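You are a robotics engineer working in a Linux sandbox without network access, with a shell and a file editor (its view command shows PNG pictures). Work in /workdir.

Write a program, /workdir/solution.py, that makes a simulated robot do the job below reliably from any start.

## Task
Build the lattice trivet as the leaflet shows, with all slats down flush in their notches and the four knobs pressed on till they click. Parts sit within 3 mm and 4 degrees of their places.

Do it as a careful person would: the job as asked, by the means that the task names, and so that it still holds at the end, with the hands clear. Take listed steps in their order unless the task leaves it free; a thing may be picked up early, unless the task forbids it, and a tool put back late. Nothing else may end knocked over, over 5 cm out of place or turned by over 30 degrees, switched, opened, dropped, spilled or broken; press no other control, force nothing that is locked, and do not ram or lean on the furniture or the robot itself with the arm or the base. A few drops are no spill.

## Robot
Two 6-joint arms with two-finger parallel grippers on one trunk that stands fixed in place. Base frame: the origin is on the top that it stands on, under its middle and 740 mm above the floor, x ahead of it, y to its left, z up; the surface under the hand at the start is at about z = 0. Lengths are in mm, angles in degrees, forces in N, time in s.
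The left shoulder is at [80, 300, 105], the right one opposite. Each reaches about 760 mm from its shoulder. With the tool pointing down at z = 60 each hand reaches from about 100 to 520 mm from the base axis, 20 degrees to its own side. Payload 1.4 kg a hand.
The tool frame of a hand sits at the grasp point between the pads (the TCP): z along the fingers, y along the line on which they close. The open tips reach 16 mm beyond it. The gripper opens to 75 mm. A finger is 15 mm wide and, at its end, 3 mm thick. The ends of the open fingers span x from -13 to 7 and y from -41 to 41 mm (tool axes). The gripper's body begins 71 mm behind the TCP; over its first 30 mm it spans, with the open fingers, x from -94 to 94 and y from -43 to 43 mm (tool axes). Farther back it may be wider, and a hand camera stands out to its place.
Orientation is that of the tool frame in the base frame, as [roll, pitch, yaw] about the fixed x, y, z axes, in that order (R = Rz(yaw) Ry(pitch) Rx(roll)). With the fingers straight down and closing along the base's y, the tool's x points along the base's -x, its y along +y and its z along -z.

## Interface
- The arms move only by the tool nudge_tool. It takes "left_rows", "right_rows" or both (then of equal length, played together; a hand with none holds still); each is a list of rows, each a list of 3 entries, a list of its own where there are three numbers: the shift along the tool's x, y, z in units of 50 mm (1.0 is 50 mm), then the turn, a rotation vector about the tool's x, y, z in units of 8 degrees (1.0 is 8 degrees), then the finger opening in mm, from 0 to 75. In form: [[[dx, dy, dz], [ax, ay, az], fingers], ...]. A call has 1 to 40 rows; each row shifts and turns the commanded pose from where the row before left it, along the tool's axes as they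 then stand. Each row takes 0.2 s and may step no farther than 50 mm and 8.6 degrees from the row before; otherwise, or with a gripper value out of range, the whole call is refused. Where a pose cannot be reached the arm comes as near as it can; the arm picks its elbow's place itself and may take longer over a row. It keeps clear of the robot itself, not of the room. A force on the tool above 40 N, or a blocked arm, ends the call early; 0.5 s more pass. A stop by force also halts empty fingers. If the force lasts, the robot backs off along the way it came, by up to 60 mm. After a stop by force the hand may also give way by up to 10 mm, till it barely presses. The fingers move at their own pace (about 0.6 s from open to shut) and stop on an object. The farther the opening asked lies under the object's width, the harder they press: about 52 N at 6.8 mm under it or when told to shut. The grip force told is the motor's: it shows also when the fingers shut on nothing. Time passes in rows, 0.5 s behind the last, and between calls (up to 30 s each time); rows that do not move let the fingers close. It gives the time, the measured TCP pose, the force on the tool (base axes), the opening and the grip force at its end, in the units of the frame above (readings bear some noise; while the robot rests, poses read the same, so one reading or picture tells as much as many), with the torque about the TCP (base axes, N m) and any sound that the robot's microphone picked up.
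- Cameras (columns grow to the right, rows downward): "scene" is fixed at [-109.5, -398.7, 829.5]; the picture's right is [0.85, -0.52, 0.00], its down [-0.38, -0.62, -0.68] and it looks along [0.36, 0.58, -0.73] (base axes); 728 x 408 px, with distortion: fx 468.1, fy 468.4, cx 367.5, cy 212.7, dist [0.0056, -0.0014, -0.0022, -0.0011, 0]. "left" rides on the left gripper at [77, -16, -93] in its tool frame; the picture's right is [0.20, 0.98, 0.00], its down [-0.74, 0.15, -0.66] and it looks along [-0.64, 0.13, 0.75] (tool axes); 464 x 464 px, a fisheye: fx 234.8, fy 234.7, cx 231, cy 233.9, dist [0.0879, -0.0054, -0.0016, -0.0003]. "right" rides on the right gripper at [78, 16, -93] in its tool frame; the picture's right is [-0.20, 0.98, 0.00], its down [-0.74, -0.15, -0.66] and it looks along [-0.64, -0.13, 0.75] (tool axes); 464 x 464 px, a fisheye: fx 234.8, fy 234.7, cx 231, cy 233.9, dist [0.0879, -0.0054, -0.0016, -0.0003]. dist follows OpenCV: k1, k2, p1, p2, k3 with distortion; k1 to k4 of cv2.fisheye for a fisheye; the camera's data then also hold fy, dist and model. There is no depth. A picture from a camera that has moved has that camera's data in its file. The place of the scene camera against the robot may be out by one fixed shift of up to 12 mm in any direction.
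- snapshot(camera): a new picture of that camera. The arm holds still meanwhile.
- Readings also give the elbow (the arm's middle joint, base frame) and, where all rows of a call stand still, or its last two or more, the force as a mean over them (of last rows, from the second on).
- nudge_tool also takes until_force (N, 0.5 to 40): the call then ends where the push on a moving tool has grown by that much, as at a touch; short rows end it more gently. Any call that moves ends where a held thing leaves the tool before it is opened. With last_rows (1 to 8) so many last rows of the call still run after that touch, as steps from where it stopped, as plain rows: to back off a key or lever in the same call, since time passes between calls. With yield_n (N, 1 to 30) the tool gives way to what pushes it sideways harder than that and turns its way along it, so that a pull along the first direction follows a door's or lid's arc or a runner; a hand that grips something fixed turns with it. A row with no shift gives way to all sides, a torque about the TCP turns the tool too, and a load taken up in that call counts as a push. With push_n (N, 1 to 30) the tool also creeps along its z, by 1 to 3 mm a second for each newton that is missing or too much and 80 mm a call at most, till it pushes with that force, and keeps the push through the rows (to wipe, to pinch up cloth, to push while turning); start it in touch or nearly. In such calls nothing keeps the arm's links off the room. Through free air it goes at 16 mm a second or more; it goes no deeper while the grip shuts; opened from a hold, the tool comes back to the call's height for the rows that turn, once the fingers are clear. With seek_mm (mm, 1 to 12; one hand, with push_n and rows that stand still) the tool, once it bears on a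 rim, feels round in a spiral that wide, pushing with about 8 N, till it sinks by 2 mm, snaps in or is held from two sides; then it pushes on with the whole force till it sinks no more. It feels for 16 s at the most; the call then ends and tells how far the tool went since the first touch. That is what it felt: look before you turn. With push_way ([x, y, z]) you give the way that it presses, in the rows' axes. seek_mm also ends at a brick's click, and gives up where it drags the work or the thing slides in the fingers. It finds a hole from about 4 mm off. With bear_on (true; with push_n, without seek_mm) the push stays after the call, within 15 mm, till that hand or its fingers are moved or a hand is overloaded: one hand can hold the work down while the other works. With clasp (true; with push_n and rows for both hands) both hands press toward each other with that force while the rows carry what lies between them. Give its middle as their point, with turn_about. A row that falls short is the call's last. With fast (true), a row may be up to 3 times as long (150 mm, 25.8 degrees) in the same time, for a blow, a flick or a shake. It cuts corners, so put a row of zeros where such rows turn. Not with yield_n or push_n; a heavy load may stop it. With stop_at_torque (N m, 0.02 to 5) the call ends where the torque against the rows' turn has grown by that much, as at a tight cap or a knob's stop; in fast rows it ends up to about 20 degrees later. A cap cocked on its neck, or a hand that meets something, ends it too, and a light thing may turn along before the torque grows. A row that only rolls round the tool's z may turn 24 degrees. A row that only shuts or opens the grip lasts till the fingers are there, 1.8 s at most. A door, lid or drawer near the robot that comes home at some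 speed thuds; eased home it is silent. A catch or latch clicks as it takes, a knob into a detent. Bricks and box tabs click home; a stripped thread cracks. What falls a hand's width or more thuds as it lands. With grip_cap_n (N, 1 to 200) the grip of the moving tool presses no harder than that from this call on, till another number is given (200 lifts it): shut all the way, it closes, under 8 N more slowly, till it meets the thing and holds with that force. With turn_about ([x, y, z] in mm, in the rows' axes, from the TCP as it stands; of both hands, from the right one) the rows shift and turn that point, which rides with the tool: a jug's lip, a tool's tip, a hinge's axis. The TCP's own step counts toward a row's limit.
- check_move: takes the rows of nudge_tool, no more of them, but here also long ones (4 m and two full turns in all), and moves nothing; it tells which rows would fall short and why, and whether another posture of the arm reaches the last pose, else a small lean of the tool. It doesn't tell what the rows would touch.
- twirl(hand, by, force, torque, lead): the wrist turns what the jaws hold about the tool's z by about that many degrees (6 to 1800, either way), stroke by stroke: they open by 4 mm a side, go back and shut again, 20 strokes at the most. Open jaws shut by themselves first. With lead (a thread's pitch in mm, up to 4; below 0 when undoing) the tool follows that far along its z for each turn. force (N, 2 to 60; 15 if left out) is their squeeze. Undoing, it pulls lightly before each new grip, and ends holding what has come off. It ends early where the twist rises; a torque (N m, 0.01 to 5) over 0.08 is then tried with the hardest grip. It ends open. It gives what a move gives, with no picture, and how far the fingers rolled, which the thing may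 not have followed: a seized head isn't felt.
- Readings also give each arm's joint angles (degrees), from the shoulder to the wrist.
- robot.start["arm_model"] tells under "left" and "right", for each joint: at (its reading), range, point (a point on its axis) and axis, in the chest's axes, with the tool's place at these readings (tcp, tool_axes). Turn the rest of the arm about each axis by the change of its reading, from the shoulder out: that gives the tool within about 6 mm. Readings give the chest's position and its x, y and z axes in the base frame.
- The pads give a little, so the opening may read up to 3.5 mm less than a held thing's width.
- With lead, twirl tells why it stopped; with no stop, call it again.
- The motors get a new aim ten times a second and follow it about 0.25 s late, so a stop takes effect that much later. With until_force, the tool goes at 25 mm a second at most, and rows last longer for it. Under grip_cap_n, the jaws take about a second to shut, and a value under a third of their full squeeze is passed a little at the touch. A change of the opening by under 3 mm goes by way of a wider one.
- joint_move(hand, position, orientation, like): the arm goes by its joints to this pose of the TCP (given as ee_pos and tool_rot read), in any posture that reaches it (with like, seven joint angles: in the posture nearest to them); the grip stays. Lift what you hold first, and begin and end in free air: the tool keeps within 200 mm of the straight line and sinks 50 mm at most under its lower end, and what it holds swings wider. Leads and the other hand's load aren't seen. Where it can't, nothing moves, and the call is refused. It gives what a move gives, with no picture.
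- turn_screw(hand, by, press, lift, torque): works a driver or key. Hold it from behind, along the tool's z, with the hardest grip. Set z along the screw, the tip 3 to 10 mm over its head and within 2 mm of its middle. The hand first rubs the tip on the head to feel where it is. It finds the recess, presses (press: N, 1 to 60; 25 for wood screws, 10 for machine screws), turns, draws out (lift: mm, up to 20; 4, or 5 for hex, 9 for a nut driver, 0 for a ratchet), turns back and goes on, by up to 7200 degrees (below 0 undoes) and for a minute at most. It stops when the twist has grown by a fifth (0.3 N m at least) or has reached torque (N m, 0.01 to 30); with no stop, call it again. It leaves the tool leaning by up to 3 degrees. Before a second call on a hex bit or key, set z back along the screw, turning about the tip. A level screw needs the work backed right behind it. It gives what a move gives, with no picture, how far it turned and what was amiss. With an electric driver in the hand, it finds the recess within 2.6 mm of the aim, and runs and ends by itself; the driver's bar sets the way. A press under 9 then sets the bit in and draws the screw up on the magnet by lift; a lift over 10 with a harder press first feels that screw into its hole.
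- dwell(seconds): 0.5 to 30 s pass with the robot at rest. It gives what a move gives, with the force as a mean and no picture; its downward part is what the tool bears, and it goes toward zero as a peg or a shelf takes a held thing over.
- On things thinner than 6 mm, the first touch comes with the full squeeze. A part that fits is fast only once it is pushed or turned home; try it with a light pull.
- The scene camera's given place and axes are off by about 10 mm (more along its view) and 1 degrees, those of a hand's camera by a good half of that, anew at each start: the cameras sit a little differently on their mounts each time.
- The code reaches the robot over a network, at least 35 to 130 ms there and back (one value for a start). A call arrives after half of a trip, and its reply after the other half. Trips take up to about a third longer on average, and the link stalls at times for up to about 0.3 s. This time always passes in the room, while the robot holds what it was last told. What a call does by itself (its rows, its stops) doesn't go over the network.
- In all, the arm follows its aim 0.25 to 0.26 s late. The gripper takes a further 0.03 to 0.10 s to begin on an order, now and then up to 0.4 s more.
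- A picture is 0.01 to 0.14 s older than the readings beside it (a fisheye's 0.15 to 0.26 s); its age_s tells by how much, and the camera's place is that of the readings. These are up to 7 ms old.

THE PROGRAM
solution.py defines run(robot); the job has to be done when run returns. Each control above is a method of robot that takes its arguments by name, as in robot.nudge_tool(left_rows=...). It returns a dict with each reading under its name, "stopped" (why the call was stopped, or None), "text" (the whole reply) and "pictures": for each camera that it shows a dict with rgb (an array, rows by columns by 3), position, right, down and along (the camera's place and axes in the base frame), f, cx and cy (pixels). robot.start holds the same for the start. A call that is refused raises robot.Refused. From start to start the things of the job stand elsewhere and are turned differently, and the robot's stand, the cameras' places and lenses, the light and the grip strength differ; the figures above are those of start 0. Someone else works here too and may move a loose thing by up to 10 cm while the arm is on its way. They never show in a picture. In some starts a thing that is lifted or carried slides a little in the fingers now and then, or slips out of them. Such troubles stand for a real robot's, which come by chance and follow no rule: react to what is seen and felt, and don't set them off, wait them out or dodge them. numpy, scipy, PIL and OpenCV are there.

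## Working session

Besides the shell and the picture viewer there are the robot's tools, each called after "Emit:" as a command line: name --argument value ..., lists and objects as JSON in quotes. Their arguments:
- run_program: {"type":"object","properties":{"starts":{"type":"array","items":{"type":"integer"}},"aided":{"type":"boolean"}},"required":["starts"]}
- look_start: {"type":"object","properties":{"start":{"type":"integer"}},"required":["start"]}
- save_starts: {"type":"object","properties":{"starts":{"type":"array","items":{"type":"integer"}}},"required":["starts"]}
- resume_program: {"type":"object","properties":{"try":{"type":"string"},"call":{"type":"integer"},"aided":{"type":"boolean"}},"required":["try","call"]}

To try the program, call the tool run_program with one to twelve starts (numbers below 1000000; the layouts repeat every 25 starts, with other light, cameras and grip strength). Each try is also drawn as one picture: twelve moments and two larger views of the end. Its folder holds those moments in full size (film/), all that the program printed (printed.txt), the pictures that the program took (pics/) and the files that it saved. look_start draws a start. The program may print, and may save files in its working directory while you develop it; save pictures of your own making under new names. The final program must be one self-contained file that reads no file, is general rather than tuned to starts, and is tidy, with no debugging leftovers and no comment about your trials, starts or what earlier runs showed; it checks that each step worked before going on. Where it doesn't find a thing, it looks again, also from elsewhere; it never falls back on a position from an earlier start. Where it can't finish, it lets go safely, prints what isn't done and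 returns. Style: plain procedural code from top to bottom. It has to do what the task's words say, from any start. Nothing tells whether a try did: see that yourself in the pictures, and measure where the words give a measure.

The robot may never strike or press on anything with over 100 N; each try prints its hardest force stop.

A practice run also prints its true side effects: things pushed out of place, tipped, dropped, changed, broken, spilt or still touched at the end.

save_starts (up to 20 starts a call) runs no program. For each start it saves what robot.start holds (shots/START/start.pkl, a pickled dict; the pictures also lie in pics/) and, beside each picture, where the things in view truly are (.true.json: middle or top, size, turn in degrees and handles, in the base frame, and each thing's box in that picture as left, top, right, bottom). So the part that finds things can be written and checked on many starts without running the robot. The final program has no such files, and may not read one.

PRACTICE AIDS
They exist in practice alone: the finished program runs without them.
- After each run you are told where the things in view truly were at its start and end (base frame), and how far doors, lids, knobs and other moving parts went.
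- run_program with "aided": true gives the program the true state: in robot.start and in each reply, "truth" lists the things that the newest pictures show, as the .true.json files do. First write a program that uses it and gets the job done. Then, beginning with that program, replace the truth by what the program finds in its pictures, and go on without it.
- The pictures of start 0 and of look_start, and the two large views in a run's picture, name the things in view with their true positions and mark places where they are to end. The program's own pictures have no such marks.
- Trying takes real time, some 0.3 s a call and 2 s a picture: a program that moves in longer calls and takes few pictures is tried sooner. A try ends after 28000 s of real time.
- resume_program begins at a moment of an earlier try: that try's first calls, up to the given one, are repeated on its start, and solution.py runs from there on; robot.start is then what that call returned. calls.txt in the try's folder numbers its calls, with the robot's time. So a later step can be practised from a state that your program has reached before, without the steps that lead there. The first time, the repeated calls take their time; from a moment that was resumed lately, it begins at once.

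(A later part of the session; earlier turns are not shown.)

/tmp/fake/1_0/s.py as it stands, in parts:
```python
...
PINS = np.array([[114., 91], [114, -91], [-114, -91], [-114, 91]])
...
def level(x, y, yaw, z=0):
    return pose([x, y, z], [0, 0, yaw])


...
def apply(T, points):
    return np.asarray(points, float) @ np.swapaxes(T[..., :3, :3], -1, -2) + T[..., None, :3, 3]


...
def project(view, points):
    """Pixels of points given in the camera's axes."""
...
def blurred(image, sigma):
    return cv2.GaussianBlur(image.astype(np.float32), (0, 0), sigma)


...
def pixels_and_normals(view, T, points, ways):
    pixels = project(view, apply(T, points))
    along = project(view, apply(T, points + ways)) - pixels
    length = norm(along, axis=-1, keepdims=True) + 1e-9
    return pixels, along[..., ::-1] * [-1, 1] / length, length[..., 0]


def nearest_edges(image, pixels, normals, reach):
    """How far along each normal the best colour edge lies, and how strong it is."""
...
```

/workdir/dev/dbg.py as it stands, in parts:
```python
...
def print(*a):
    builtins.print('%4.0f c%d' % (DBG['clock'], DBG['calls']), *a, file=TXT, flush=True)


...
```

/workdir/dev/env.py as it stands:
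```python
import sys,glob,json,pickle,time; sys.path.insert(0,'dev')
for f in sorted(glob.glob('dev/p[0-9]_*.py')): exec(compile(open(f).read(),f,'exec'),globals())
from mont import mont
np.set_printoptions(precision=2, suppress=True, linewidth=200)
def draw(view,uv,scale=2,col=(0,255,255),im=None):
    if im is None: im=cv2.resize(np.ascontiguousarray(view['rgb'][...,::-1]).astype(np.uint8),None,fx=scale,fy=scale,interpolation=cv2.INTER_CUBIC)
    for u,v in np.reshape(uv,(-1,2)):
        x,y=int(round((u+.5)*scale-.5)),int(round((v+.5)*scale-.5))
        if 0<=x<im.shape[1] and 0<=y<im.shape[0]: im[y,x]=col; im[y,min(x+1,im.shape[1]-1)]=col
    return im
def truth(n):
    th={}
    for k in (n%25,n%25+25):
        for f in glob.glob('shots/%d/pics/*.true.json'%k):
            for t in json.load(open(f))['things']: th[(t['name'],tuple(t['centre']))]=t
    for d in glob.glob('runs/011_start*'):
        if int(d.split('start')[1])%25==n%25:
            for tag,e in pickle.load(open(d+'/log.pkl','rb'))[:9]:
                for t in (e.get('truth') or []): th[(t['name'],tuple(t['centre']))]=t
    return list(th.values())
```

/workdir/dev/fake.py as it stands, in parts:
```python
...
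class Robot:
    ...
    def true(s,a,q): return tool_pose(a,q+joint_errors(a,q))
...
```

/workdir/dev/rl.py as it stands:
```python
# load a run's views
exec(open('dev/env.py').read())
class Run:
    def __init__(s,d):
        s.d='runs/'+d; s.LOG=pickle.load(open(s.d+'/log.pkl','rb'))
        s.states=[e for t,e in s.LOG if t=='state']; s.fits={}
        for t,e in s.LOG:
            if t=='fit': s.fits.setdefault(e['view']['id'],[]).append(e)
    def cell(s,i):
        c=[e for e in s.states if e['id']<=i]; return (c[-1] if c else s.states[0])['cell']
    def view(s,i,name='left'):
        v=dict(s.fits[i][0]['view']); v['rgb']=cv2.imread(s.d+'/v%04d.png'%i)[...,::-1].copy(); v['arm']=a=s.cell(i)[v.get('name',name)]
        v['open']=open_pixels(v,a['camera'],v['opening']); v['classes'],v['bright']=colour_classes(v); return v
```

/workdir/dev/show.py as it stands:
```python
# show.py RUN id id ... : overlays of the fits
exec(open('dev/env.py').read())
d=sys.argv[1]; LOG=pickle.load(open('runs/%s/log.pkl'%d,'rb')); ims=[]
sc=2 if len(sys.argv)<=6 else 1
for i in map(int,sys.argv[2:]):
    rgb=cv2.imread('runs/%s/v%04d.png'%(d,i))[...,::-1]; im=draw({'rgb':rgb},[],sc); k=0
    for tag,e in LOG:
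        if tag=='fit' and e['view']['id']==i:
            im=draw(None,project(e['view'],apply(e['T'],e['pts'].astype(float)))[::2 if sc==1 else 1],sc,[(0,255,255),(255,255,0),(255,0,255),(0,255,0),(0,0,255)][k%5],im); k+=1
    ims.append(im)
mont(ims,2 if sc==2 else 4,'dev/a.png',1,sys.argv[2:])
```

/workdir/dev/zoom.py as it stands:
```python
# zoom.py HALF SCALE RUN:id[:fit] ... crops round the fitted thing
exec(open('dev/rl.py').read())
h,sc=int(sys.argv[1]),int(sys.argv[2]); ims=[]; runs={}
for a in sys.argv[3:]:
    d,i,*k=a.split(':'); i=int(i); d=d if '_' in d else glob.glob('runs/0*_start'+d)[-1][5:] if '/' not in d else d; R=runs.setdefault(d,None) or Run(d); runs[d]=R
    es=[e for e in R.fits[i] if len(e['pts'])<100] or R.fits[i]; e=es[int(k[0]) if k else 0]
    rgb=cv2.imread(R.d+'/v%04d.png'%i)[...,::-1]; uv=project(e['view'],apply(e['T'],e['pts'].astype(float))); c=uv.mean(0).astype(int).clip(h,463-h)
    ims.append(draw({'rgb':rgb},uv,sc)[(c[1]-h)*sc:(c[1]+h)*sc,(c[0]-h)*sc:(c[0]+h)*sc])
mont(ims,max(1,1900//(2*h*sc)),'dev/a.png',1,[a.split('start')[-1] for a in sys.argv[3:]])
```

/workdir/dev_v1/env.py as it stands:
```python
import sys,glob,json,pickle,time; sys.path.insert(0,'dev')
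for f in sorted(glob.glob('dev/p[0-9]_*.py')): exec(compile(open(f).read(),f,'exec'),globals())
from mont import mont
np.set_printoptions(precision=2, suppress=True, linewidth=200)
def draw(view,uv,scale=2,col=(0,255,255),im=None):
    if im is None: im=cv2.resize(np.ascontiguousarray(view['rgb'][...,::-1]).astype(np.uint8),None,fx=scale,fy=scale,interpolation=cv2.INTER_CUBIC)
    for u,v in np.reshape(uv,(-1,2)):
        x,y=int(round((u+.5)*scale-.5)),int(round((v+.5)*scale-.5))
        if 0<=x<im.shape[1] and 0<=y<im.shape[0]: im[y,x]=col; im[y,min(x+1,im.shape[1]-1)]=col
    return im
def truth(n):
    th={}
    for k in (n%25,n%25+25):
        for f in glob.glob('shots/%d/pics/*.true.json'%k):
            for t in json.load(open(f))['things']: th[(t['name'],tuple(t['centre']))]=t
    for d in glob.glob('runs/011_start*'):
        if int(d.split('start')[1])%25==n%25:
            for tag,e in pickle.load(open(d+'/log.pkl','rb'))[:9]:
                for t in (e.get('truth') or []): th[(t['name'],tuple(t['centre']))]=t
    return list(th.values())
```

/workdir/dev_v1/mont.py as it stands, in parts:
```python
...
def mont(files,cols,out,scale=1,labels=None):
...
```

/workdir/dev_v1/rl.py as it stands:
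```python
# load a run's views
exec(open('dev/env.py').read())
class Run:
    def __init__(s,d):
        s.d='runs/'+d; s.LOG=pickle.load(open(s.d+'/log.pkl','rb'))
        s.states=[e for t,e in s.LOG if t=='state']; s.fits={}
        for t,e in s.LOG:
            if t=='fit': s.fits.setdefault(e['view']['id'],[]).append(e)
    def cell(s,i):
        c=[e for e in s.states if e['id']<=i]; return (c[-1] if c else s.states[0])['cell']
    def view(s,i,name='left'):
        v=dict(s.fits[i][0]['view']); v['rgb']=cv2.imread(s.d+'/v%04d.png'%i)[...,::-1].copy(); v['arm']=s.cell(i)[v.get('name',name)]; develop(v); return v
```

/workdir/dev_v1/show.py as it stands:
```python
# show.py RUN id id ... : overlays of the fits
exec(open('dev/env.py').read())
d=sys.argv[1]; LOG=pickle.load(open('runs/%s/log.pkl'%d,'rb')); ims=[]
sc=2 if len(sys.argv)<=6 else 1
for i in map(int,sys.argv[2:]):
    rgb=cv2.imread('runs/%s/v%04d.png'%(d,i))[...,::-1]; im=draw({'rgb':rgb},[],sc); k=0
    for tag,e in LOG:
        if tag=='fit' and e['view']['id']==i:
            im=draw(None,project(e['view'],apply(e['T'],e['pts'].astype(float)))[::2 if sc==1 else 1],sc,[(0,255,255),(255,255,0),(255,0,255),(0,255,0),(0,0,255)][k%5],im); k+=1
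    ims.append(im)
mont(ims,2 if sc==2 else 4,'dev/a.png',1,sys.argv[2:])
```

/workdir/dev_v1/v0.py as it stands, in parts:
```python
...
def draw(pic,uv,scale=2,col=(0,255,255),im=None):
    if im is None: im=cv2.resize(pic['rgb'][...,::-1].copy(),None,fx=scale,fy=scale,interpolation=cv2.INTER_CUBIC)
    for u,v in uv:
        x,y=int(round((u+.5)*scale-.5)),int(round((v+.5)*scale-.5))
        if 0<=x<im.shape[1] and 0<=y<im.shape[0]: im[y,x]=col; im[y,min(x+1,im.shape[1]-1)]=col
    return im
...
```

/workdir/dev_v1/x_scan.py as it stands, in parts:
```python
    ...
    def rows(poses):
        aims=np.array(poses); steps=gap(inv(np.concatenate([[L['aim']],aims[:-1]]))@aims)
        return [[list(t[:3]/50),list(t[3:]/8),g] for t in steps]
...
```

```bash
cd /workdir; python3 - <<'E'
import json,glob
f=sorted(glob.glob('shots/0/pics/*.true.json'))
print(f)
d=json.load(open(f[-1]))
print(d.keys())
for t in d['things']: print(t)
E
grep -n "knob\|HEIGHT\|TEXT\|MISS\|TAKEN" runs/015_start3/log.txt | grep -v "parts\|colour" | head -80
```

```text
['shots/0/pics/000_left.true.json', 'shots/0/pics/000_right.true.json', 'shots/0/pics/000_scene.true.json']
dict_keys(['time_s', 'things'])
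{'name': 'trivet frame', 'centre': [246.0, 233.0, 18.0], 'size': [250.0, 200.0, 36.0], 'yaw': -95.0, 'tilt': 0, 'foot_top_z': [0.0, 36.0], 'box': [293, 171, 419, 281]}
{'name': 'long slat', 'centre': [111.0, 503.0, 10.0], 'size': [250.0, 12.0, 20.0], 'yaw': -90.0, 'tilt': 0, 'foot_top_z': [0.0, 20.0], 'box': [232, 144, 258, 179]}
{'name': 'long slat', 'centre': [175.0, 542.0, 10.0], 'size': [250.0, 12.0, 20.0], 'yaw': -104.0, 'tilt': 0, 'foot_top_z': [0.0, 20.0], 'box': [260, 127, 270, 154]}
{'name': 'long slat', 'centre': [259.0, 546.0, 10.0], 'size': [250.0, 12.0, 20.0], 'yaw': -80.0, 'tilt': 0, 'foot_top_z': [0.0, 20.0], 'box': [271, 121, 329, 174]}
{'name': 'long slat', 'centre': [313.0, 512.0, 10.0], 'size': [250.0, 12.0, 20.0], 'yaw': -90.0, 'tilt': 0, 'foot_top_z': [0.0, 20.0], 'box': [308, 129, 348, 177]}
{'name': 'short slat', 'centre': [238.0, -76.0, 10.0], 'size': [200.0, 12.0, 20.0], 'yaw': -3.0, 'tilt': 0, 'foot_top_z': [0.0, 20.0], 'box': [384, 300, 476, 355]}
{'name': 'short slat', 'centre': [272.0, 66.0, 10.0], 'size': [200.0, 12.0, 20.0], 'yaw': 6.0, 'tilt': 0, 'foot_top_z': [0.0, 20.0], 'box': [365, 241, 441, 296]}
{'name': 'short slat', 'centre': [272.0, 12.0, 10.0], 'size': [200.0, 12.0, 20.0], 'yaw': -1.0, 'tilt': 0, 'foot_top_z': [0.0, 20.0], 'box': [375, 262, 460, 312]}
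{'name': 'short slat', 'centre': [272.0, -138.0, 10.0], 'size': [200.0, 12.0, 20.0], 'yaw': -4.0, 'tilt': 0, 'foot_top_z': [0.0, 20.0], 'box': [418, 317, 509, 371]}
{'name': 'short slat', 'centre': [258.0, -28.0, 10.0], 'size': [200.0, 12.0, 20.0], 'yaw': -5.0, 'tilt': 0, 'foot_top_z': [0.0, 20.0], 'box': [379, 279, 468, 328]}
{'name': 'corner knob', 'centre': [435.0, 531.0, 11.0], 'size': [22.0, 21.0, 22.0], 'yaw': 125.0, 'tilt': 0, 'foot_top_z': [0.0, 22.0], 'box': [354, 124, 362, 134]}
{'name': 'corner knob', 'centre': [434.0, 429.0, 11.0], 'size': [22.0, 21.0, 22.0], 'yaw': 57.0, 'tilt': 0, 'foot_top_z': [0.0, 22.0], 'box': [372, 144, 381, 154]}
{'name': 'corner knob', 'centre': [359.0, 482.0, 11.0], 'size': [22.0, 21.0, 22.0], 'yaw': 67.0, 'tilt': 0, 'foot_top_z': [0.0, 22.0], 'box': [338, 143, 347, 152]}
{'name': 'corner knob', 'centre': [349.0, 429.0, 11.0], 'size': [22.0, 21.0, 22.0], 'yaw': 111.0, 'tilt': 0, 'foot_top_z': [0.0, 22.0], 'box': [345, 154, 353, 164]}
{'name': 'tall glass', 'centre': [618.0, -279.0, 75.0], 'size': [64.0, 62.0, 150.0], 'yaw': -70.0, 'tilt': 0, 'foot_top_z': [0.0, 150.0], 'box': [676, 285, 700, 311]}
{'name': 'leaflet', 'centre': [548.0, 110.0, 133.0], 'size': [420.0, 193.0, 265.0], 'yaw': -80.0, 'tilt': 0, 'foot_top_z': [0.0, 265.0], 'box': [398, 69, 627, 285]}
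25:  52 c31 PLAN knob left (362,452,24) x0/l0 cost 2 True cpu 0.2
28:  72 c34 PLAN knob left (362,452,24) x0/l0 cost 0 True cpu 0.2
37:  84 c39 TAKEN knob 20.5 [-2.34 -0.09  1.76  0.45 -0.49 -0.16]
43:  89 c43   MISS [-6.24  0.03 23.82 -0.24  0.61  0.4 ] frame (238,218,-89) load [-2.53 -0.08 20.51  0.45  0.49 -0.16]
49:  92 c45   MISS [ 0.16 -0.9  12.49 -0.11 -0.55  0.13] frame (237,219,-89) load [-2.15 -0.03 19.99  0.45  0.49 -0.16]
55:  96 c47   MISS [-0.05 -0.79 12.54  0.25 -0.03 -0.25] frame (238,219,-89) load [-1.82  0.05 19.36  0.45  0.49 -0.16]
57:  99 c48   HEIGHT 3.1
62:  99 c49   MISS [-0.61 -0.63  3.85  0.23 -0.2  -0.25] frame (239,218,-89) load [-1.63  0.07 19.02  0.45  0.49 -0.16]
64: 102 c50    TEXT ['heard: snap']
66: 102 c50   HEIGHT -2.0
68: 104 c51   HEIGHT -2.3
70: 106 c52   HEIGHT -2.7
72: 108 c53   HEIGHT -3.1
78: 111 c55   MISS [-0.5  -0.41 -1.69 -0.52 -0.87  0.09] frame (241,217,-89) load [-1.53  0.16 18.76  0.45  0.49 -0.16]
85: 116 c58 PLACED knob [-0.09 -0.03 -0.48  0.   -0.    0.  ]
86: 116 c58 BUILT knob
87: 116 c58 PLAN knob left (338,518,36) x0/l0 cost 1 True cpu 0.2
90: 121 c61 PLAN knob left (335,518,36) x0/l0 cost 0 True cpu 0.2
98: 134 c66 TAKEN knob 20.6 [-1.31 -0.07  2.19  0.35 -0.24 -0.06]
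104: 140 c70   MISS [-9.48  0.11 41.74  0.22 -0.63 -0.11] frame (240,212,-89) load [ 2.75  0.51 13.68  0.35  0.24 -0.06]
110: 144 c72   MISS [ 0.27  0.56 11.65  0.16  0.07  0.04] frame (240,211,-89) load [ 2.78  0.67 13.55  0.35  0.24 -0.06]
112: 148 c73   HEIGHT 10.9
117: 148 c74   MISS [ 0.09  0.45 11.56  0.14  0.02  0.02] frame (240,211,-89) load [ 2.81  0.68 13.44  0.35  0.24 -0.06]
123: 151 c76   MISS [-0.14  0.45 13.26  0.13  0.03  0.06] frame (240,212,-89) load [ 2.87  0.76 13.46  0.35  0.24 -0.06]
125: 154 c77   HEIGHT 10.8
130: 154 c78   MISS [-0.14  0.41 11.84  0.09 -0.17  0.04] frame (240,211,-89) load [ 2.98  0.72 13.28  0.35  0.24 -0.06]
132: 157 c79   HEIGHT 11.3
134: 159 c80   HEIGHT 11.1
136: 161 c81   HEIGHT 9.4
140: 164 c83 knob part: the move was stopped: stopped in row 6 (left hand): the force on the tool passed its limit at 40 N (the readings are from after the stop); the commanded pose is now the measured one
143: 166 c84 knob part: there is no free spot on the table
145: 166 c84 knob part: there is no free spot on the table
146: 166 c84 FAILED knob
157: 166 c92 knob part: there is no free way
159: 166 c92 knob part: there is no free spot on the table
161: 166 c92 knob part: there is no free spot on the table
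162: 166 c92 FAILED knob
168: 176 c96   MISS [-1.63 -9.08 35.96  0.14  0.05  0.11] frame (241,221,-89) load [ 1.18  0.33 11.86  0.35  0.24 -0.06]
174: 180 c98   MISS [-1.25  0.63 13.98 -0.03 -0.23  0.19] frame (241,221,-89) load [ 1.28  0.39 11.62  0.35  0.24 -0.06]
180: 183 c100   MISS [ 0.95 -0.97 14.08 -0.04 -0.11 -0.  ] frame (241,221,-89) load [ 1.36  0.47 11.44  0.35  0.24 -0.06]
186: 187 c102   MISS [ 0.09  0.87 14.41  0.12 -0.3   0.08] frame (241,221,-89) load [ 1.42  0.38 11.31  0.35  0.24 -0.06]
188: 190 c103   HEIGHT 13.6
193: 190 c104   MISS [-0.08  0.87 14.2   0.1  -0.27  0.02] frame (241,221,-89) load [ 1.49  0.37 11.19  0.35  0.24 -0.06]
200: 208 c106   MISS [-0.26  1.18 14.25 -0.92 -0.98 -0.11] frame (241,223,-89) load [ 1.52  0.28 11.13  0.35  0.24 -0.06]
207: 214 c111 PLACED knob None
208: 214 c111 PLAN knob left (452,455,24) x0/l-5 cost 4 True cpu 0.1
211: 219 c114 PLAN knob left (398,358,6) x0/l0 cost 0 True cpu 0.2
214: 223 c117 PLAN knob left (398,355,6) x0/l0 cost 0 True cpu 0.2
222: 236 c122 TAKEN knob 20.5 [-4.08 -0.01 22.63  0.04 -0.22 -0.16]
227: 240 c126 knob part: the part is not in the fingers as it should be
237: 254 c133 PLAN knob left (382,320,6) x0/l0 cost 0 True cpu 0.1
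240: 258 c136 PLAN knob left (368,325,6) x0/l0 cost 0 True cpu 0.1
248: 270 c141 TAKEN knob 20.5 [ 0.29  0.02 -0.76 -0.11  0.13 -0.26]
254: 273 c145   MISS [-2.34  0.71 41.44 -0.06 -0.62 -0.25] frame (240,221,-89) load [ 0.47 -0.33 15.69 -0.11 -0.13 -0.26]
260: 277 c147   MISS [-1.31  1.01 13.6   0.06 -0.14  0.04] frame (241,221,-89) load [ 0.63 -0.35 15.57 -0.11 -0.13 -0.26]
266: 280 c149   MISS [-0.6   0.14 12.79 -0.03  0.27 -0.06] frame (241,221,-89) load [ 0.77 -0.35 15.34 -0.11 -0.13 -0.26]
268: 284 c150   HEIGHT 8.7
273: 284 c151   MISS [-0.87 -0.2   9.62 -0.08  0.05 -0.05] frame (242,221,-89) load [ 0.89 -0.34 15.14 -0.11 -0.13 -0.26]
279: 287 c153   MISS [-0.75 -0.49 14.17 -0.21  0.23 -0.08] frame (241,222,-89) load [ 1.02 -0.35 15.01 -0.11 -0.13 -0.26]
285: 290 c155   MISS [-0.43 -0.2  12.92 -0.16 -0.36  0.08] frame (241,221,-89) load [ 1.08 -0.37 14.9  -0.11 -0.13 -0.26]
287: 294 c156   HEIGHT 9.5
292: 294 c157   MISS [-0.66 -0.57  9.82 -0.22  0.11  0.01] frame (241,221,-89) load [ 1.12 -0.35 14.8  -0.11 -0.13 -0.26]
294: 296 c158   HEIGHT 9.2
296: 298 c159   HEIGHT 8.7
298: 300 c160   HEIGHT 8.1
300: 302 c161   HEIGHT 6.6
306: 306 c163   MISS [-0.01 -2.26 14.26 -0.44 -1.38  0.02] frame (241,222,-89) load [ 2.12 -0.17 13.16 -0.11 -0.13 -0.26]
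312: 309 c165   MISS [-0.12 -2.13 18.86 -0.45 -0.97 -0.  ] frame (241,222,-89) load [ 2.02 -0.19 13.29 -0.11 -0.13 -0.26]
318: 313 c167   MISS [ 0.14  0.19 13.31  0.08 -0.09  0.03] frame (241,221,-89) load [ 2.03 -0.19 13.29 -0.11 -0.13 -0.26]
320: 316 c168   HEIGHT 10.8
325: 316 c169   MISS [ 0.29 -0.21 11.36  0.04 -0.15  0.06] frame (241,221,-89) load [ 2.   -0.21 13.31 -0.11 -0.13 -0.26]
327: 319 c170 knob part: the knob does not go onto its pin
328: 319 c170 FAILED knob
334: 323 c174   MISS [ 0.29  2.73 52.52 -0.53 -0.93  0.02] frame (242,216,-89) load [ 1.97 -0.14 13.49 -0.11 -0.13 -0.26]
340: 327 c176   MISS [-0.4   1.36 23.09  0.36  0.25  0.02] frame (242,215,-89) load [ 1.84 -0.18 13.63 -0.11 -0.13 -0.26]
346: 330 c178   MISS [ 0.56  0.38 24.78  0.14  0.12  0.08] frame (242,215,-89) load [ 1.9  -0.16 13.96 -0.11 -0.13 -0.26]
348: 333 c179   HEIGHT 11.8
354: 336 c181   MISS [-1.08  0.59 -3.62  0.28  0.38 -0.04] frame (242,215,-89) load [ 1.75 -0.22 14.18 -0.11 -0.13 -0.26]
375: 363 c195 TAKEN long 11.1 [-0.6  -0.   -0.1   0.    0.11 -0.  ]
381: 371 c199   MISS [ 2.92 -1.63 50.11 -0.08 -0.75  0.09] frame (241,215,-89) load [-22.79  -0.24  22.4    0.28   0.27   0.17]
```

```bash
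cd /workdir; export OMP_NUM_THREADS=1 OPENBLAS_NUM_THREADS=1; python3 dev/zoom.py 45 5 015_start3:34 015_start3:36 015_start3:43 015_start3:47 015_start3:49 015_start3:55 015_start3:58 015_start3:70; grep -n "fit v" runs/015_start3/log.txt | head -30
```

```text
17:  52 c31       fit v7 n166 hits 153 share 0.92 [ 0.08  0.01 -0.45 -0.21 -0.14  0.44]
18:  52 c31       fit v19 n1406 hits 265 share 0.47 [ 1.26  0.22  2.01  1.43 -0.2   0.2 ]
19:  52 c31       fit v22 n1504 hits 715 share 0.80 [ 0.66 -0.72  2.45 -0.06 -0.3   0.11]
20:  52 c31       fit v25 n1418 hits 931 share 0.75 [ 0.74 -0.01  1.34  0.46 -0.43 -0.44]
21:  52 c31       fit v28 n1468 hits 575 share 0.74 [ 0.39 -0.68  3.91 -0.55  0.45 -0.07]
22:  52 c31       fit v31 n1475 hits 553 share 0.84 [ 0.02 -1.57  9.37 -2.1   2.61  0.74]
29:  72 c34       fit v34 n72 hits 58 share 0.81 [-0.44 -0.83  2.24  0.   -0.   -0.  ]
32:  76 c36       fit v36 n72 hits 53 share 0.74 [-0.61 -1.05  3.02  0.   -0.    0.  ]
39:  89 c43       fit v43 n72 hits 16 share 0.48 [-0.85  0.3  -0.07 -0.   -0.    0.  ]
40:  89 c43       fit v43 n72 hits 18 share 0.55 [-0.61 -0.    0.8   0.   -0.    0.  ]
41:  89 c43       fit v43 n1486 hits 397 share 0.72 [-0.03  0.12 -1.58 -0.12  0.05 -0.16]
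42:  89 c43       fit v43 n1486 hits 395 share 0.72 [-0.02  0.13  0.39 -0.1   0.02 -0.17]
45:  92 c45       fit v45 n72 hits 21 share 0.64 [-0.37 -0.04  0.51  0.   -0.    0.  ]
46:  92 c45       fit v45 n72 hits 21 share 0.64 [-0.37 -0.04  0.51  0.   -0.    0.  ]
47:  92 c45       fit v45 n1461 hits 358 share 0.72 [-0.74 -0.89 -0.84 -0.49  0.17 -0.13]
48:  92 c45       fit v45 n1461 hits 360 share 0.72 [-0.74  0.62  1.1  -0.46  0.15 -0.13]
51:  96 c47       fit v47 n72 hits 25 share 0.76 [-0.33 -0.12  0.63  0.   -0.    0.  ]
52:  96 c47       fit v47 n72 hits 25 share 0.76 [-0.33 -0.12  0.63  0.   -0.    0.  ]
53:  96 c47       fit v47 n1460 hits 365 share 0.73 [ 0.22  0.58 -1.12 -0.53  0.12  0.17]
54:  96 c47       fit v47 n1460 hits 370 share 0.73 [ 0.22 -0.9   0.78 -0.48  0.1   0.17]
58:  99 c49       fit v49 n72 hits 26 share 0.79 [-0.19 -0.13  0.34  0.   -0.    0.  ]
59:  99 c49       fit v49 n72 hits 26 share 0.79 [-0.19 -0.13  0.34  0.   -0.    0.  ]
60:  99 c49       fit v49 n1458 hits 352 share 0.74 [ 0.24  0.54 -1.69 -0.55  0.03  0.21]
61:  99 c49       fit v49 n1458 hits 351 share 0.74 [ 0.25  0.55  0.25 -0.52  0.04  0.21]
74: 111 c55       fit v55 n72 hits 29 share 0.88 [-0.1  -0.22  0.26  0.   -0.    0.  ]
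75: 111 c55       fit v55 n72 hits 29 share 0.88 [-0.1  -0.22  0.26  0.   -0.    0.  ]
76: 111 c55       fit v55 n1464 hits 322 share 0.71 [ 1.92  2.3  -0.34 -0.17 -0.18 -0.24]
77: 111 c55       fit v55 n1464 hits 321 share 0.71 [ 0.42 -0.69  1.64 -0.17 -0.18 -0.24]
80: 116 c58       fit v58 n1483 hits 386 share 0.70 [-0.1  -0.09 -1.14 -0.32  0.13 -0.15]
81: 116 c58       fit v58 n1473 hits 389 share 0.70 [-0.09 -0.07  0.82 -0.32  0.11 -0.15]
```

View /workdir/dev/a.png

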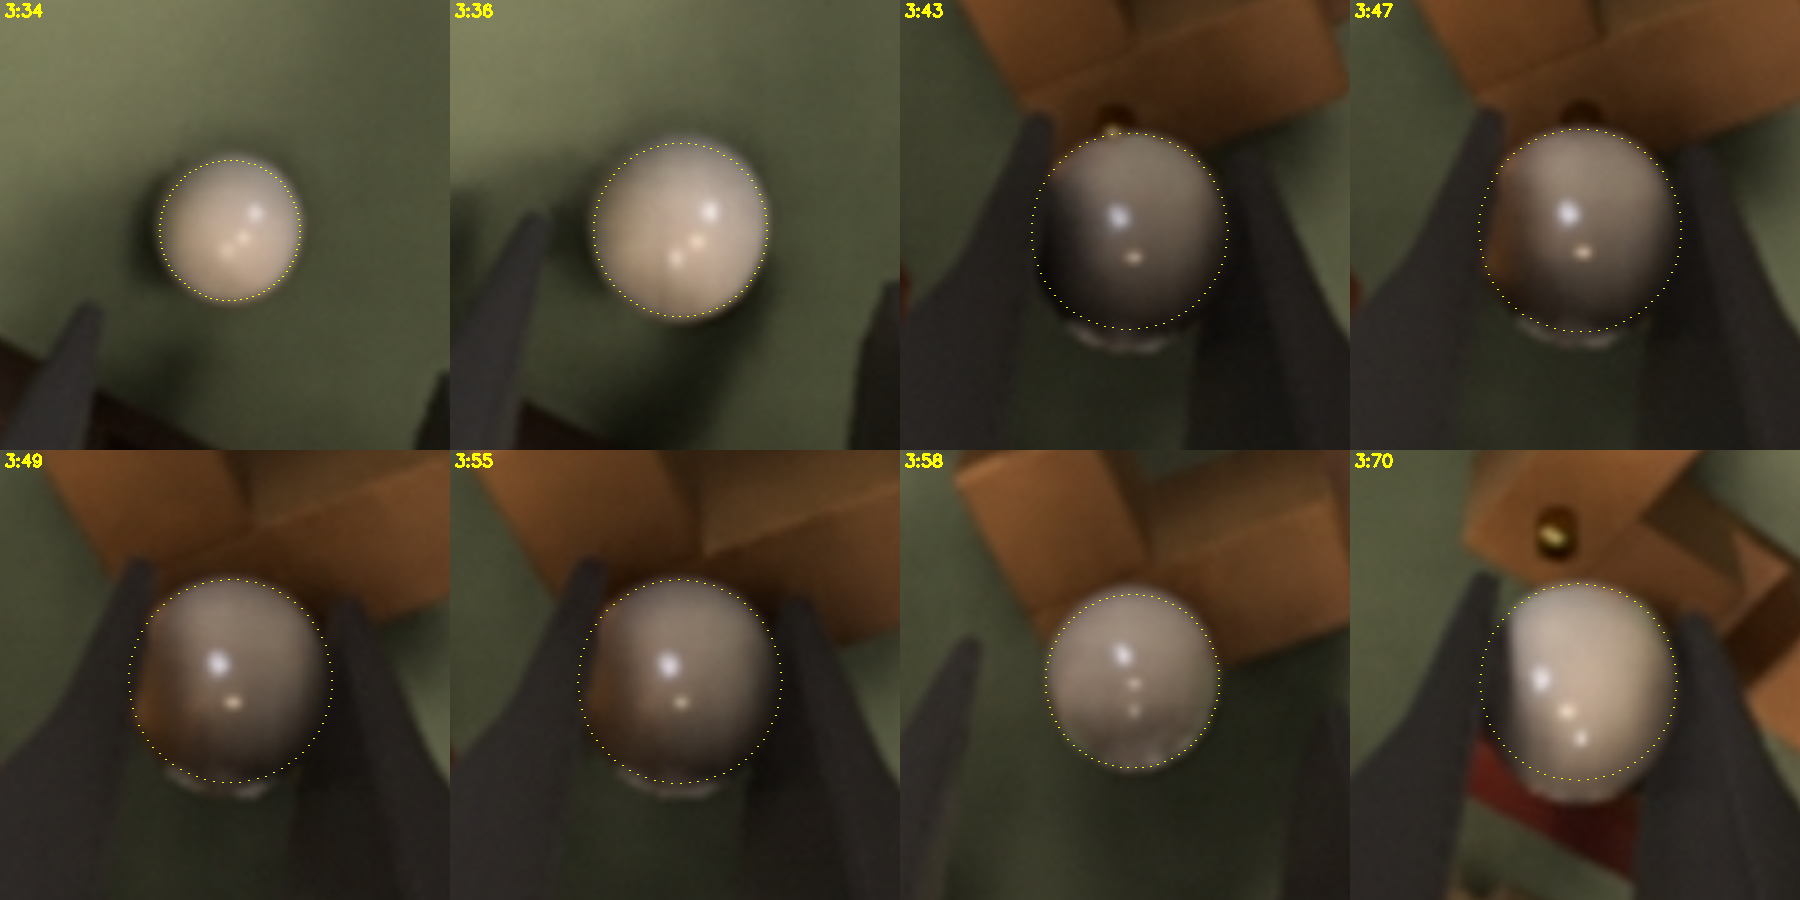

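```bash
cd /workdir; export OMP_NUM_THREADS=1 OPENBLAS_NUM_THREADS=1; for d in runs/015_start*; do echo $d; grep -n "PLACED knob\|heard\|RAW.*seek" $d/log.txt | cut -c1-330; done
```

```text
runs/015_start0
586: 589 c288 PLACED knob None
692: 672 c331 PLACED knob None
743: 732 c354    RAW {'push_n': 25, 'seek_mm': 3, 'push_way': [np.float64(0.003271742726532944), np.float64(-0.014602988486938931), np.float64(0.9998880179434005)]} clock: 731.9 | left_ee_pos: [155.2, 349.4, 52.7] | left_tool_rot: [178.9, 0.2, -116.2] | left_contact_force: [-3.0, -0.1, 10.5] | left_mean force: [0.61, -0.05, 9.84
756: 738 c360 PLACED knob [-0.15  0.19 -4.39 -0.   -0.    0.  ]
821: 797 c389 PLACED knob [ 0.14  0.36 -3.62 -0.    0.    0.  ]
runs/015_start1
642: 629 c339 PLACED knob None
688: 686 c360    RAW {'push_n': 25, 'seek_mm': 3, 'push_way': [np.float64(-0.27653631784920274), np.float64(0.014839308868292012), np.float64(0.960888890466903)]} clock: 685.7 | left_ee_pos: [467.0, 200.4, 43.7] | left_tool_rot: [-177.7, -18.6, 64.5] | left_contact_force: [-4.5, -1.4, 8.9] | left_mean force: [-1.58, -2.37, 9.81]
702: 694 c367 PLACED knob [ 0.2  -0.43 -1.53  0.    0.   -0.  ]
runs/015_start10
630: 688 c348 PLACED knob None
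696: 770 c381    RAW {'push_n': 25, 'seek_mm': 3, 'push_way': [np.float64(-0.010206548844199704), np.float64(0.004176878638529941), np.float64(0.9999391881737261)]} clock: 769.6 | left_ee_pos: [158.8, 13.9, 46.8] | left_tool_rot: [178.2, 0.2, 110.1] | left_contact_force: [2.2, -3.6, 12.4] | left_mean force: [-0.06, -0.19, 10.06]
708: 776 c387 PLACED knob None
runs/015_start13
65: 108 c51    KEYS {'heard': 'snap'}
66: 108 c51    TEXT ['heard: snap']
85: 119 c58 PLACED knob [ 0.14 -0.04 -1.81  0.    0.   -0.  ]
164: 203 c100 PLACED knob None
225: 274 c134    TEXT ['heard: snap', 'stopped in row 3 (left hand): it sank and bears again, or is held from two sides; the commanded pose is now the measured one']
226: 274 c134    RAW {'push_n': 25, 'seek_mm': 3, 'push_way': [np.float64(0.18066207150958477), np.float64(-0.0017849707978787955), np.float64(0.9835436084877562)]} clock: 274.2 | left_ee_pos: [486.2, 226.7, 44.2] | left_tool_rot: [-177.3, 10.6, 176.1] | left_contact_force: [0.6, 1.1, 3.7] | left_mean force: [2.5, 0.03, 8.05] | 
239: 280 c140 PLACED knob [-0.14  0.01 -1.48 -0.   -0.    0.  ]
runs/015_start2
815: 732 c399 PLACED knob None
875: 786 c430    RAW {'push_n': 25, 'seek_mm': 3, 'push_way': [np.float64(-0.26172517254298605), np.float64(0.0008530763573710761), np.float64(0.9651420653551853)]} clock: 785.6 | left_ee_pos: [488.8, 206.3, 44.2] | left_tool_rot: [-177.6, -18.8, 65.1] | left_contact_force: [-0.8, -0.6, 2.8] | left_mean force: [-0.93, -2.62, 9.8
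881: 788 c432    KEYS {'heard': 'snap'}
882: 788 c432    TEXT ['heard: snap']
883: 788 c432    RAW {} clock: 788.1 | left_ee_pos: [489.1, 205.9, 44.6] | left_tool_rot: [-177.7, -18.8, 65.0] | left_contact_force: [1.6, -1.0, 0.5] | left_mean force: [1.47, -0.98, 0.83] | left_ft_torque: [0.07, 0.03, 0.02] | left_grip_width: 37.7 | left_finger_force: 0.1 | left_joint angles: [24.9, 40.1, 0.0, 73.9, 68.3, 108
890: 792 c436 PLACED knob [ 0.01 -0.34 -1.54  0.    0.   -0.  ]
runs/015_start20
59: 107 c49    KEYS {'heard': 'snap'}
60: 107 c49    TEXT ['heard: snap']
79: 118 c56 PLACED knob [ 0.06 -0.07 -2.47  0.    0.   -0.  ]
233: 293 c139 PLACED knob None
322: 419 c188    RAW {'push_n': 25, 'seek_mm': 3, 'push_way': [np.float64(0.005298716511253825), np.float64(0.004071245606868566), np.float64(0.9999776740320465)]} clock: 418.7 | left_ee_pos: [238.8, 143.1, 51.7] | left_tool_rot: [-178.4, 0.2, 142.9] | left_contact_force: [-2.9, 0.6, 8.3] | left_mean force: [-0.04, 0.11, 9.52] |
334: 426 c194 PLACED knob None
runs/015_start21
runs/015_start23
861: 832 c421    RAW {'push_n': 25, 'seek_mm': 3, 'push_way': [np.float64(-0.0014920703424364681), np.float64(0.01755050701936516), np.float64(0.9998448646812449)]} clock: 832.2 | left_ee_pos: [295.5, 50.7, 51.6] | left_tool_rot: [-179.2, 0.3, 133.4] | left_contact_force: [-2.8, 3.1, 9.5] | left_mean force: [0.33, 0.04, 9.42] | 
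873: 840 c427 PLACED knob None
runs/015_start3
63: 102 c50    KEYS {'heard': 'snap'}
64: 102 c50    TEXT ['heard: snap']
85: 116 c58 PLACED knob [-0.09 -0.03 -0.48  0.   -0.    0.  ]
195: 208 c105    RAW {'push_n': 25, 'seek_mm': 3, 'push_way': [np.float64(-0.005908026062504634), np.float64(-0.006496938852338308), np.float64(0.999961441763428)]} clock: 207.6 | left_ee_pos: [324.6, 343.4, 51.1] | left_tool_rot: [-179.3, 0.7, -171.8] | left_contact_force: [-3.2, -1.7, 8.1] | left_mean force: [0.94, 0.13, 9.79]
207: 214 c111 PLACED knob None
runs/015_start5
577: 636 c313 PLACED knob None
634: 692 c340 PLACED knob None
673: 752 c359    RAW {'push_n': 25, 'seek_mm': 3, 'push_way': [np.float64(0.004987421467291642), np.float64(-0.018033300010812926), np.float64(0.9998249475372314)]} clock: 752.2 | left_ee_pos: [385.3, 19.0, 54.6] | left_tool_rot: [173.8, -3.0, 52.8] | left_contact_force: [-5.1, 6.3, 6.9] | left_mean force: [-0.69, 0.47, 9.09] | 
685: 759 c365 PLACED knob None
737: 811 c390 PLACED knob None
runs/015_start7
77: 122 c56 PLACED knob None
146: 184 c87 PLACED knob None
194: 250 c111    RAW {'push_n': 25, 'seek_mm': 3, 'push_way': [np.float64(0.0040198671182352695), np.float64(-0.0007118586157554269), np.float64(0.999991666928111)]} clock: 250.1 | left_ee_pos: [349.1, 128.9, 51.4] | left_tool_rot: [-179.5, 1.4, 147.6] | left_contact_force: [-1.9, -0.9, 7.8] | left_mean force: [0.01, -0.02, 9.4]
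206: 257 c117 PLACED knob None
258: 309 c142 PLACED knob None
runs/015_start8
691: 796 c413 PLACED knob None
748: 845 c440 PLACED knob None
788: 898 c459    RAW {'push_n': 25, 'seek_mm': 3, 'push_way': [np.float64(-0.009593360725542833), np.float64(-0.005626216849504992), np.float64(0.9999381546445519)]} clock: 897.9 | left_ee_pos: [352.7, 280.9, 52.7] | left_tool_rot: [177.9, -4.2, -178.5] | left_contact_force: [-3.1, -0.1, 9.3] | left_mean force: [0.73, -0.25, 9.1
```

```bash
cd /workdir; export OMP_NUM_THREADS=1 OPENBLAS_NUM_THREADS=1; cat > dev/t28.py <<'E'
# silhouettes of knobs on pins, as support distances against the normal's elevation
exec(open('dev/rl.py').read())
def unproject(view,px):
    xy=(px-[view['cx'],view['cy']])/[view['f'],view['fy']]; r=norm(xy,axis=-1,keepdims=True)+1e-9
    th=np.linspace(0,1.7,2000); th=np.interp(r,th*np.polyval([*view['dist'][3::-1],1],th**2),th)
    return np.concatenate([np.sin(th)*xy/r,np.cos(th)],-1)
PROF=np.array([(0,7.8),(1,8.5),(3,9.7),(6,10.5),(9,10.8),(12,10.4),(15,9.3),(17,8.2),(19,6.4),(21,3.6),(22,0)])
def acorn(eye,n=72):
    sight=eye-[0,0,10]; ahead,sine=sight/norm(sight),10.8/norm(sight)
    across=np.cross(ahead,[0,1,0]); across/=norm(across); a=np.linspace(0,2*np.pi,n,endpoint=False)[:,None]
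    sp=np.cos(a)*across+np.sin(a)*np.cross(ahead,across); N=sp*np.sqrt(1-sine**2)+ahead*sine
    fl=norm(N[:,:2],axis=1); k=np.argmax(fl[:,None]*PROF[:,1]+N[:,2:]*PROF[:,0],1)
    return np.column_stack([N[:,:2]/fl[:,None]*PROF[k,1:],PROF[k,0]]),np.cross(N,ahead)/norm(np.cross(N,ahead),axis=1)[:,None],N
if __name__=='__main__':
  ims=[];rows=[]
  for d,i in [('0',360),('0',389),('1',367),('13',58),('13',140),('2',436),('20',56),('3',58)]:
    R=Run('015_start'+d); v=R.view(i); fr=max([e for e in R.fits[i] if len(e['pts'])>100],key=lambda e:e['hits']); kn=[e for e in R.fits[i] if len(e['pts'])<100][0]
    P=min([fr['T']@level(x,y,0,28) for x,y in PINS],key=lambda P:norm(P[:3,3]-kn['T'][:3,3]))
    eye=inv(P)[:3,3]; pts,ways,N=acorn(eye)
    px,nm,_=pixels_and_normals(v,P,pts,ways); nm*=np.sign(((project(v,apply(P,pts+N))-px)*nm).sum(1))[:,None]
    off,st=nearest_edges(blurred(v['rgb'],.6),px,nm,3); e=px+nm*off[:,None]
    ray=unproject(v,e)@P[:3,:3]; n2=np.cross(ray,ways); n2/=norm(n2,axis=1)[:,None]; n2*=np.sign((n2*N).sum(1))[:,None]
    h=n2@eye-n2[:,2]*10; el=np.degrees(np.arcsin(n2[:,2])); h0=((pts-[0,0,10])*n2).sum(1)
    side=np.sign(np.cross(eye,n2)[:,2])
    print(d,i,'eye el %.0f dist %.0f'%(np.degrees(np.arcsin((eye[2]-10)/norm(eye-[0,0,10]))),norm(eye)),fr['share'].round(2))
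    rows.append(np.column_stack([el,h,h0,st,side,0*el+len(rows)]))
    c=px.mean(0).astype(int); h_=36; sc=6; im=draw(v,px,sc); im=draw(None,e[st>6],sc,(0,0,255),im); ims.append(im[(c[1]-h_)*sc:(c[1]+h_)*sc,(c[0]-h_)*sc:(c[0]+h_)*sc])
  mont(ims,4,'dev/a.png',1,[str(k) for k in range(8)])
  A=np.vstack(rows); A=A[A[:,3]>6]
  for lo in range(-60,60,10):
    m=(A[:,0]>=lo)&(A[:,0]<lo+10)
    if m.any(): print(lo,m.sum(),'h %.2f model %.2f'%(np.median(A[m,1]),np.median(A[m,2])),np.array([np.median((A[:,1]-A[:,2])[m&(A[:,5]==k)]) if (m&(A[:,5]==k)).any() else np.nan for k in range(8)]))
E
python3 dev/t28.py
```

```text
0 360 eye el 60 dist 160 0.77
0 389 eye el 60 dist 154 0.72
1 367 eye el 72 dist 166 0.75
13 58 eye el 68 dist 161 0.81
13 140 eye el 53 dist 166 0.82
2 436 eye el 76 dist 175 0.78
20 56 eye el 74 dist 157 0.76
3 58 eye el 58 dist 159 0.7
-40 8 h 11.93 model 11.96 [nan nan nan nan -0. nan nan nan]
-30 53 h 11.99 model 11.71 [ 0.9   0.86   nan   nan -0.01   nan   nan -0.23]
-20 91 h 10.98 model 11.14 [-0.11  0.91 -0.19 -0.43  0.08 -0.47 -0.46 -0.2 ]
-10 103 h 10.75 model 10.85 [ 1.12  0.27  0.22 -0.14  0.24 -0.35 -0.79 -0.04]
0 86 h 10.60 model 10.67 [ 0.23  0.13 -0.47 -0.07 -0.09 -0.25 -0.66 -0.09]
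10 110 h 10.40 model 10.55 [-0.33 -0.27  0.17 -0.11  0.05  0.04 -0.13  0.05]
20 73 h 10.50 model 10.53 [-1.36 -0.89  0.3   0.15 -0.06   nan -0.06  0.7 ]
30 46 h 10.91 model 10.69 [-1.76 -1.35   nan   nan  0.22   nan   nan  0.87]
40 4 h 11.11 model 10.78 [ nan  nan  nan  nan 0.33  nan  nan  nan]
```

View /workdir/dev/a.png

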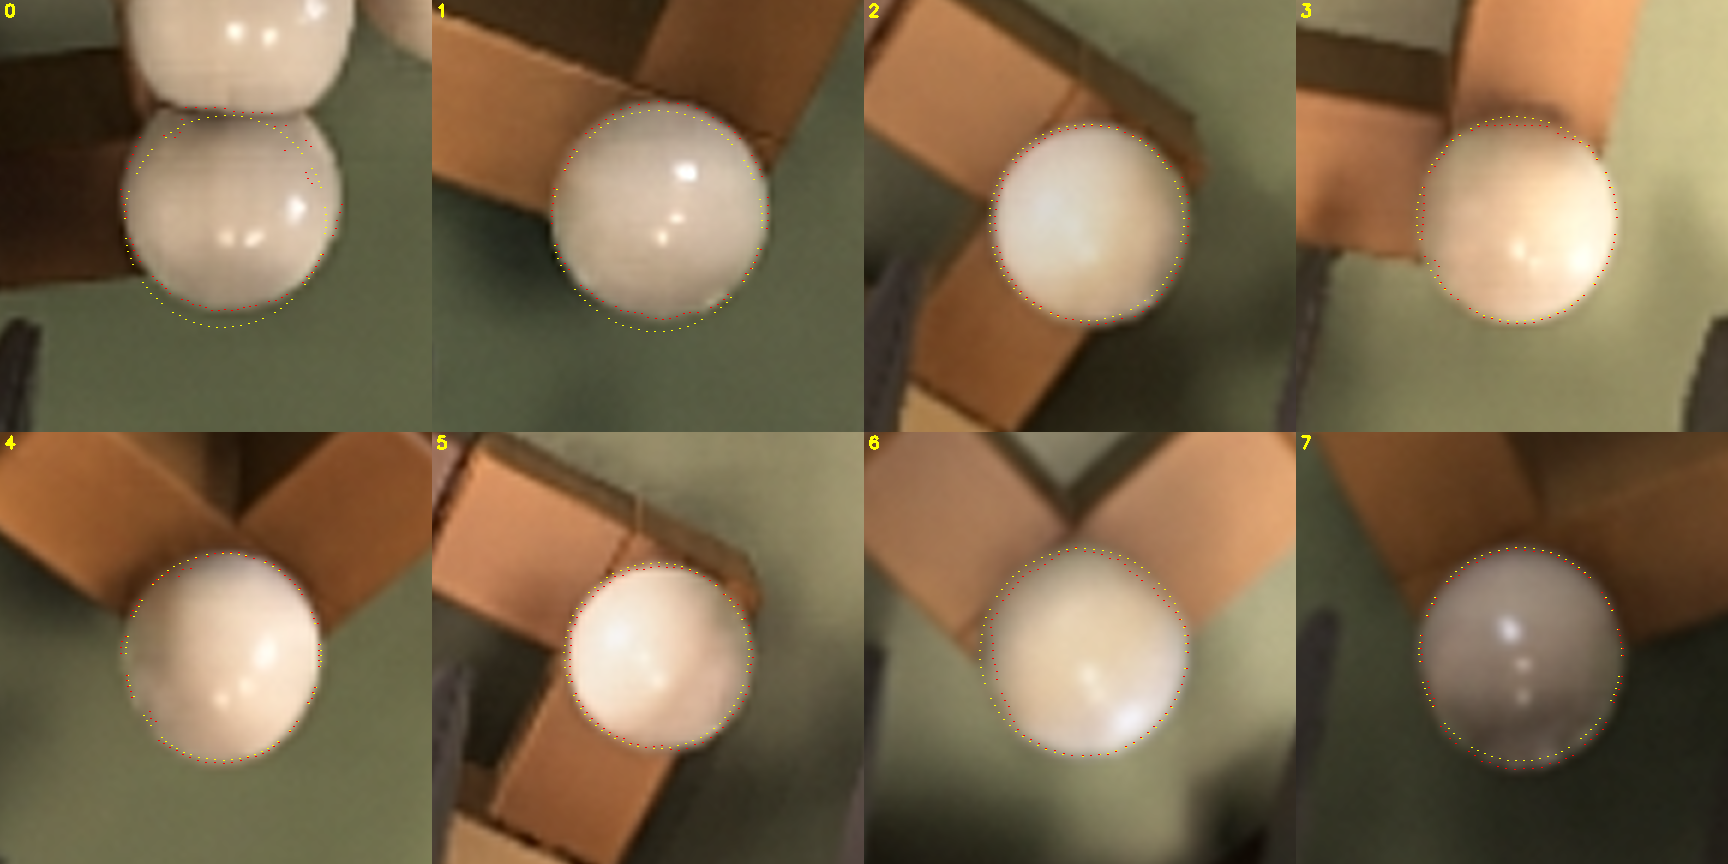

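```bash
cd /workdir; export OMP_NUM_THREADS=1 OPENBLAS_NUM_THREADS=1; python3 dev/show.py 015_start0 389 360; grep -n "fit v389\|fit v360\|KNOWN" runs/015_start0/log.txt
```

```text
24:  54 c31 KNOWN left [-0.11  0.15 -0.73  0.04 -2.49  2.73 -0.2  -0.59  0.27] cam [-2.97  3.88 13.49 -0.58 -0.24 -0.16] frame (246,226,84) leaflet (452,86,10) cpu 16.8
751: 738 c360       fit v360 n2816 hits 928 share 0.77 [-0.29 -0.86 -0.92  0.96 -0.44  0.09]
752: 738 c360       fit v360 n2816 hits 931 share 0.77 [-0.28  0.64  1.05  0.97 -0.46  0.09]
753: 738 c360       fit v360 n72 hits 47 share 0.65 [-0.15  0.19 -4.39 -0.   -0.    0.  ]
754: 738 c360       fit v360 n72 hits 47 share 0.65 [-0.15  0.19 -4.39 -0.   -0.    0.  ]
816: 797 c389       fit v389 n2719 hits 618 share 0.72 [-0.3   0.27 -0.6   0.57 -0.39  0.08]
817: 797 c389       fit v389 n2719 hits 619 share 0.72 [-0.28 -1.24  1.36  0.54 -0.38  1.08]
818: 797 c389       fit v389 n72 hits 72 share 1.00 [ 0.14  0.36 -3.62 -0.    0.    0.  ]
819: 797 c389       fit v389 n72 hits 72 share 1.00 [ 0.14  0.36 -3.62 -0.    0.    0.  ]
```

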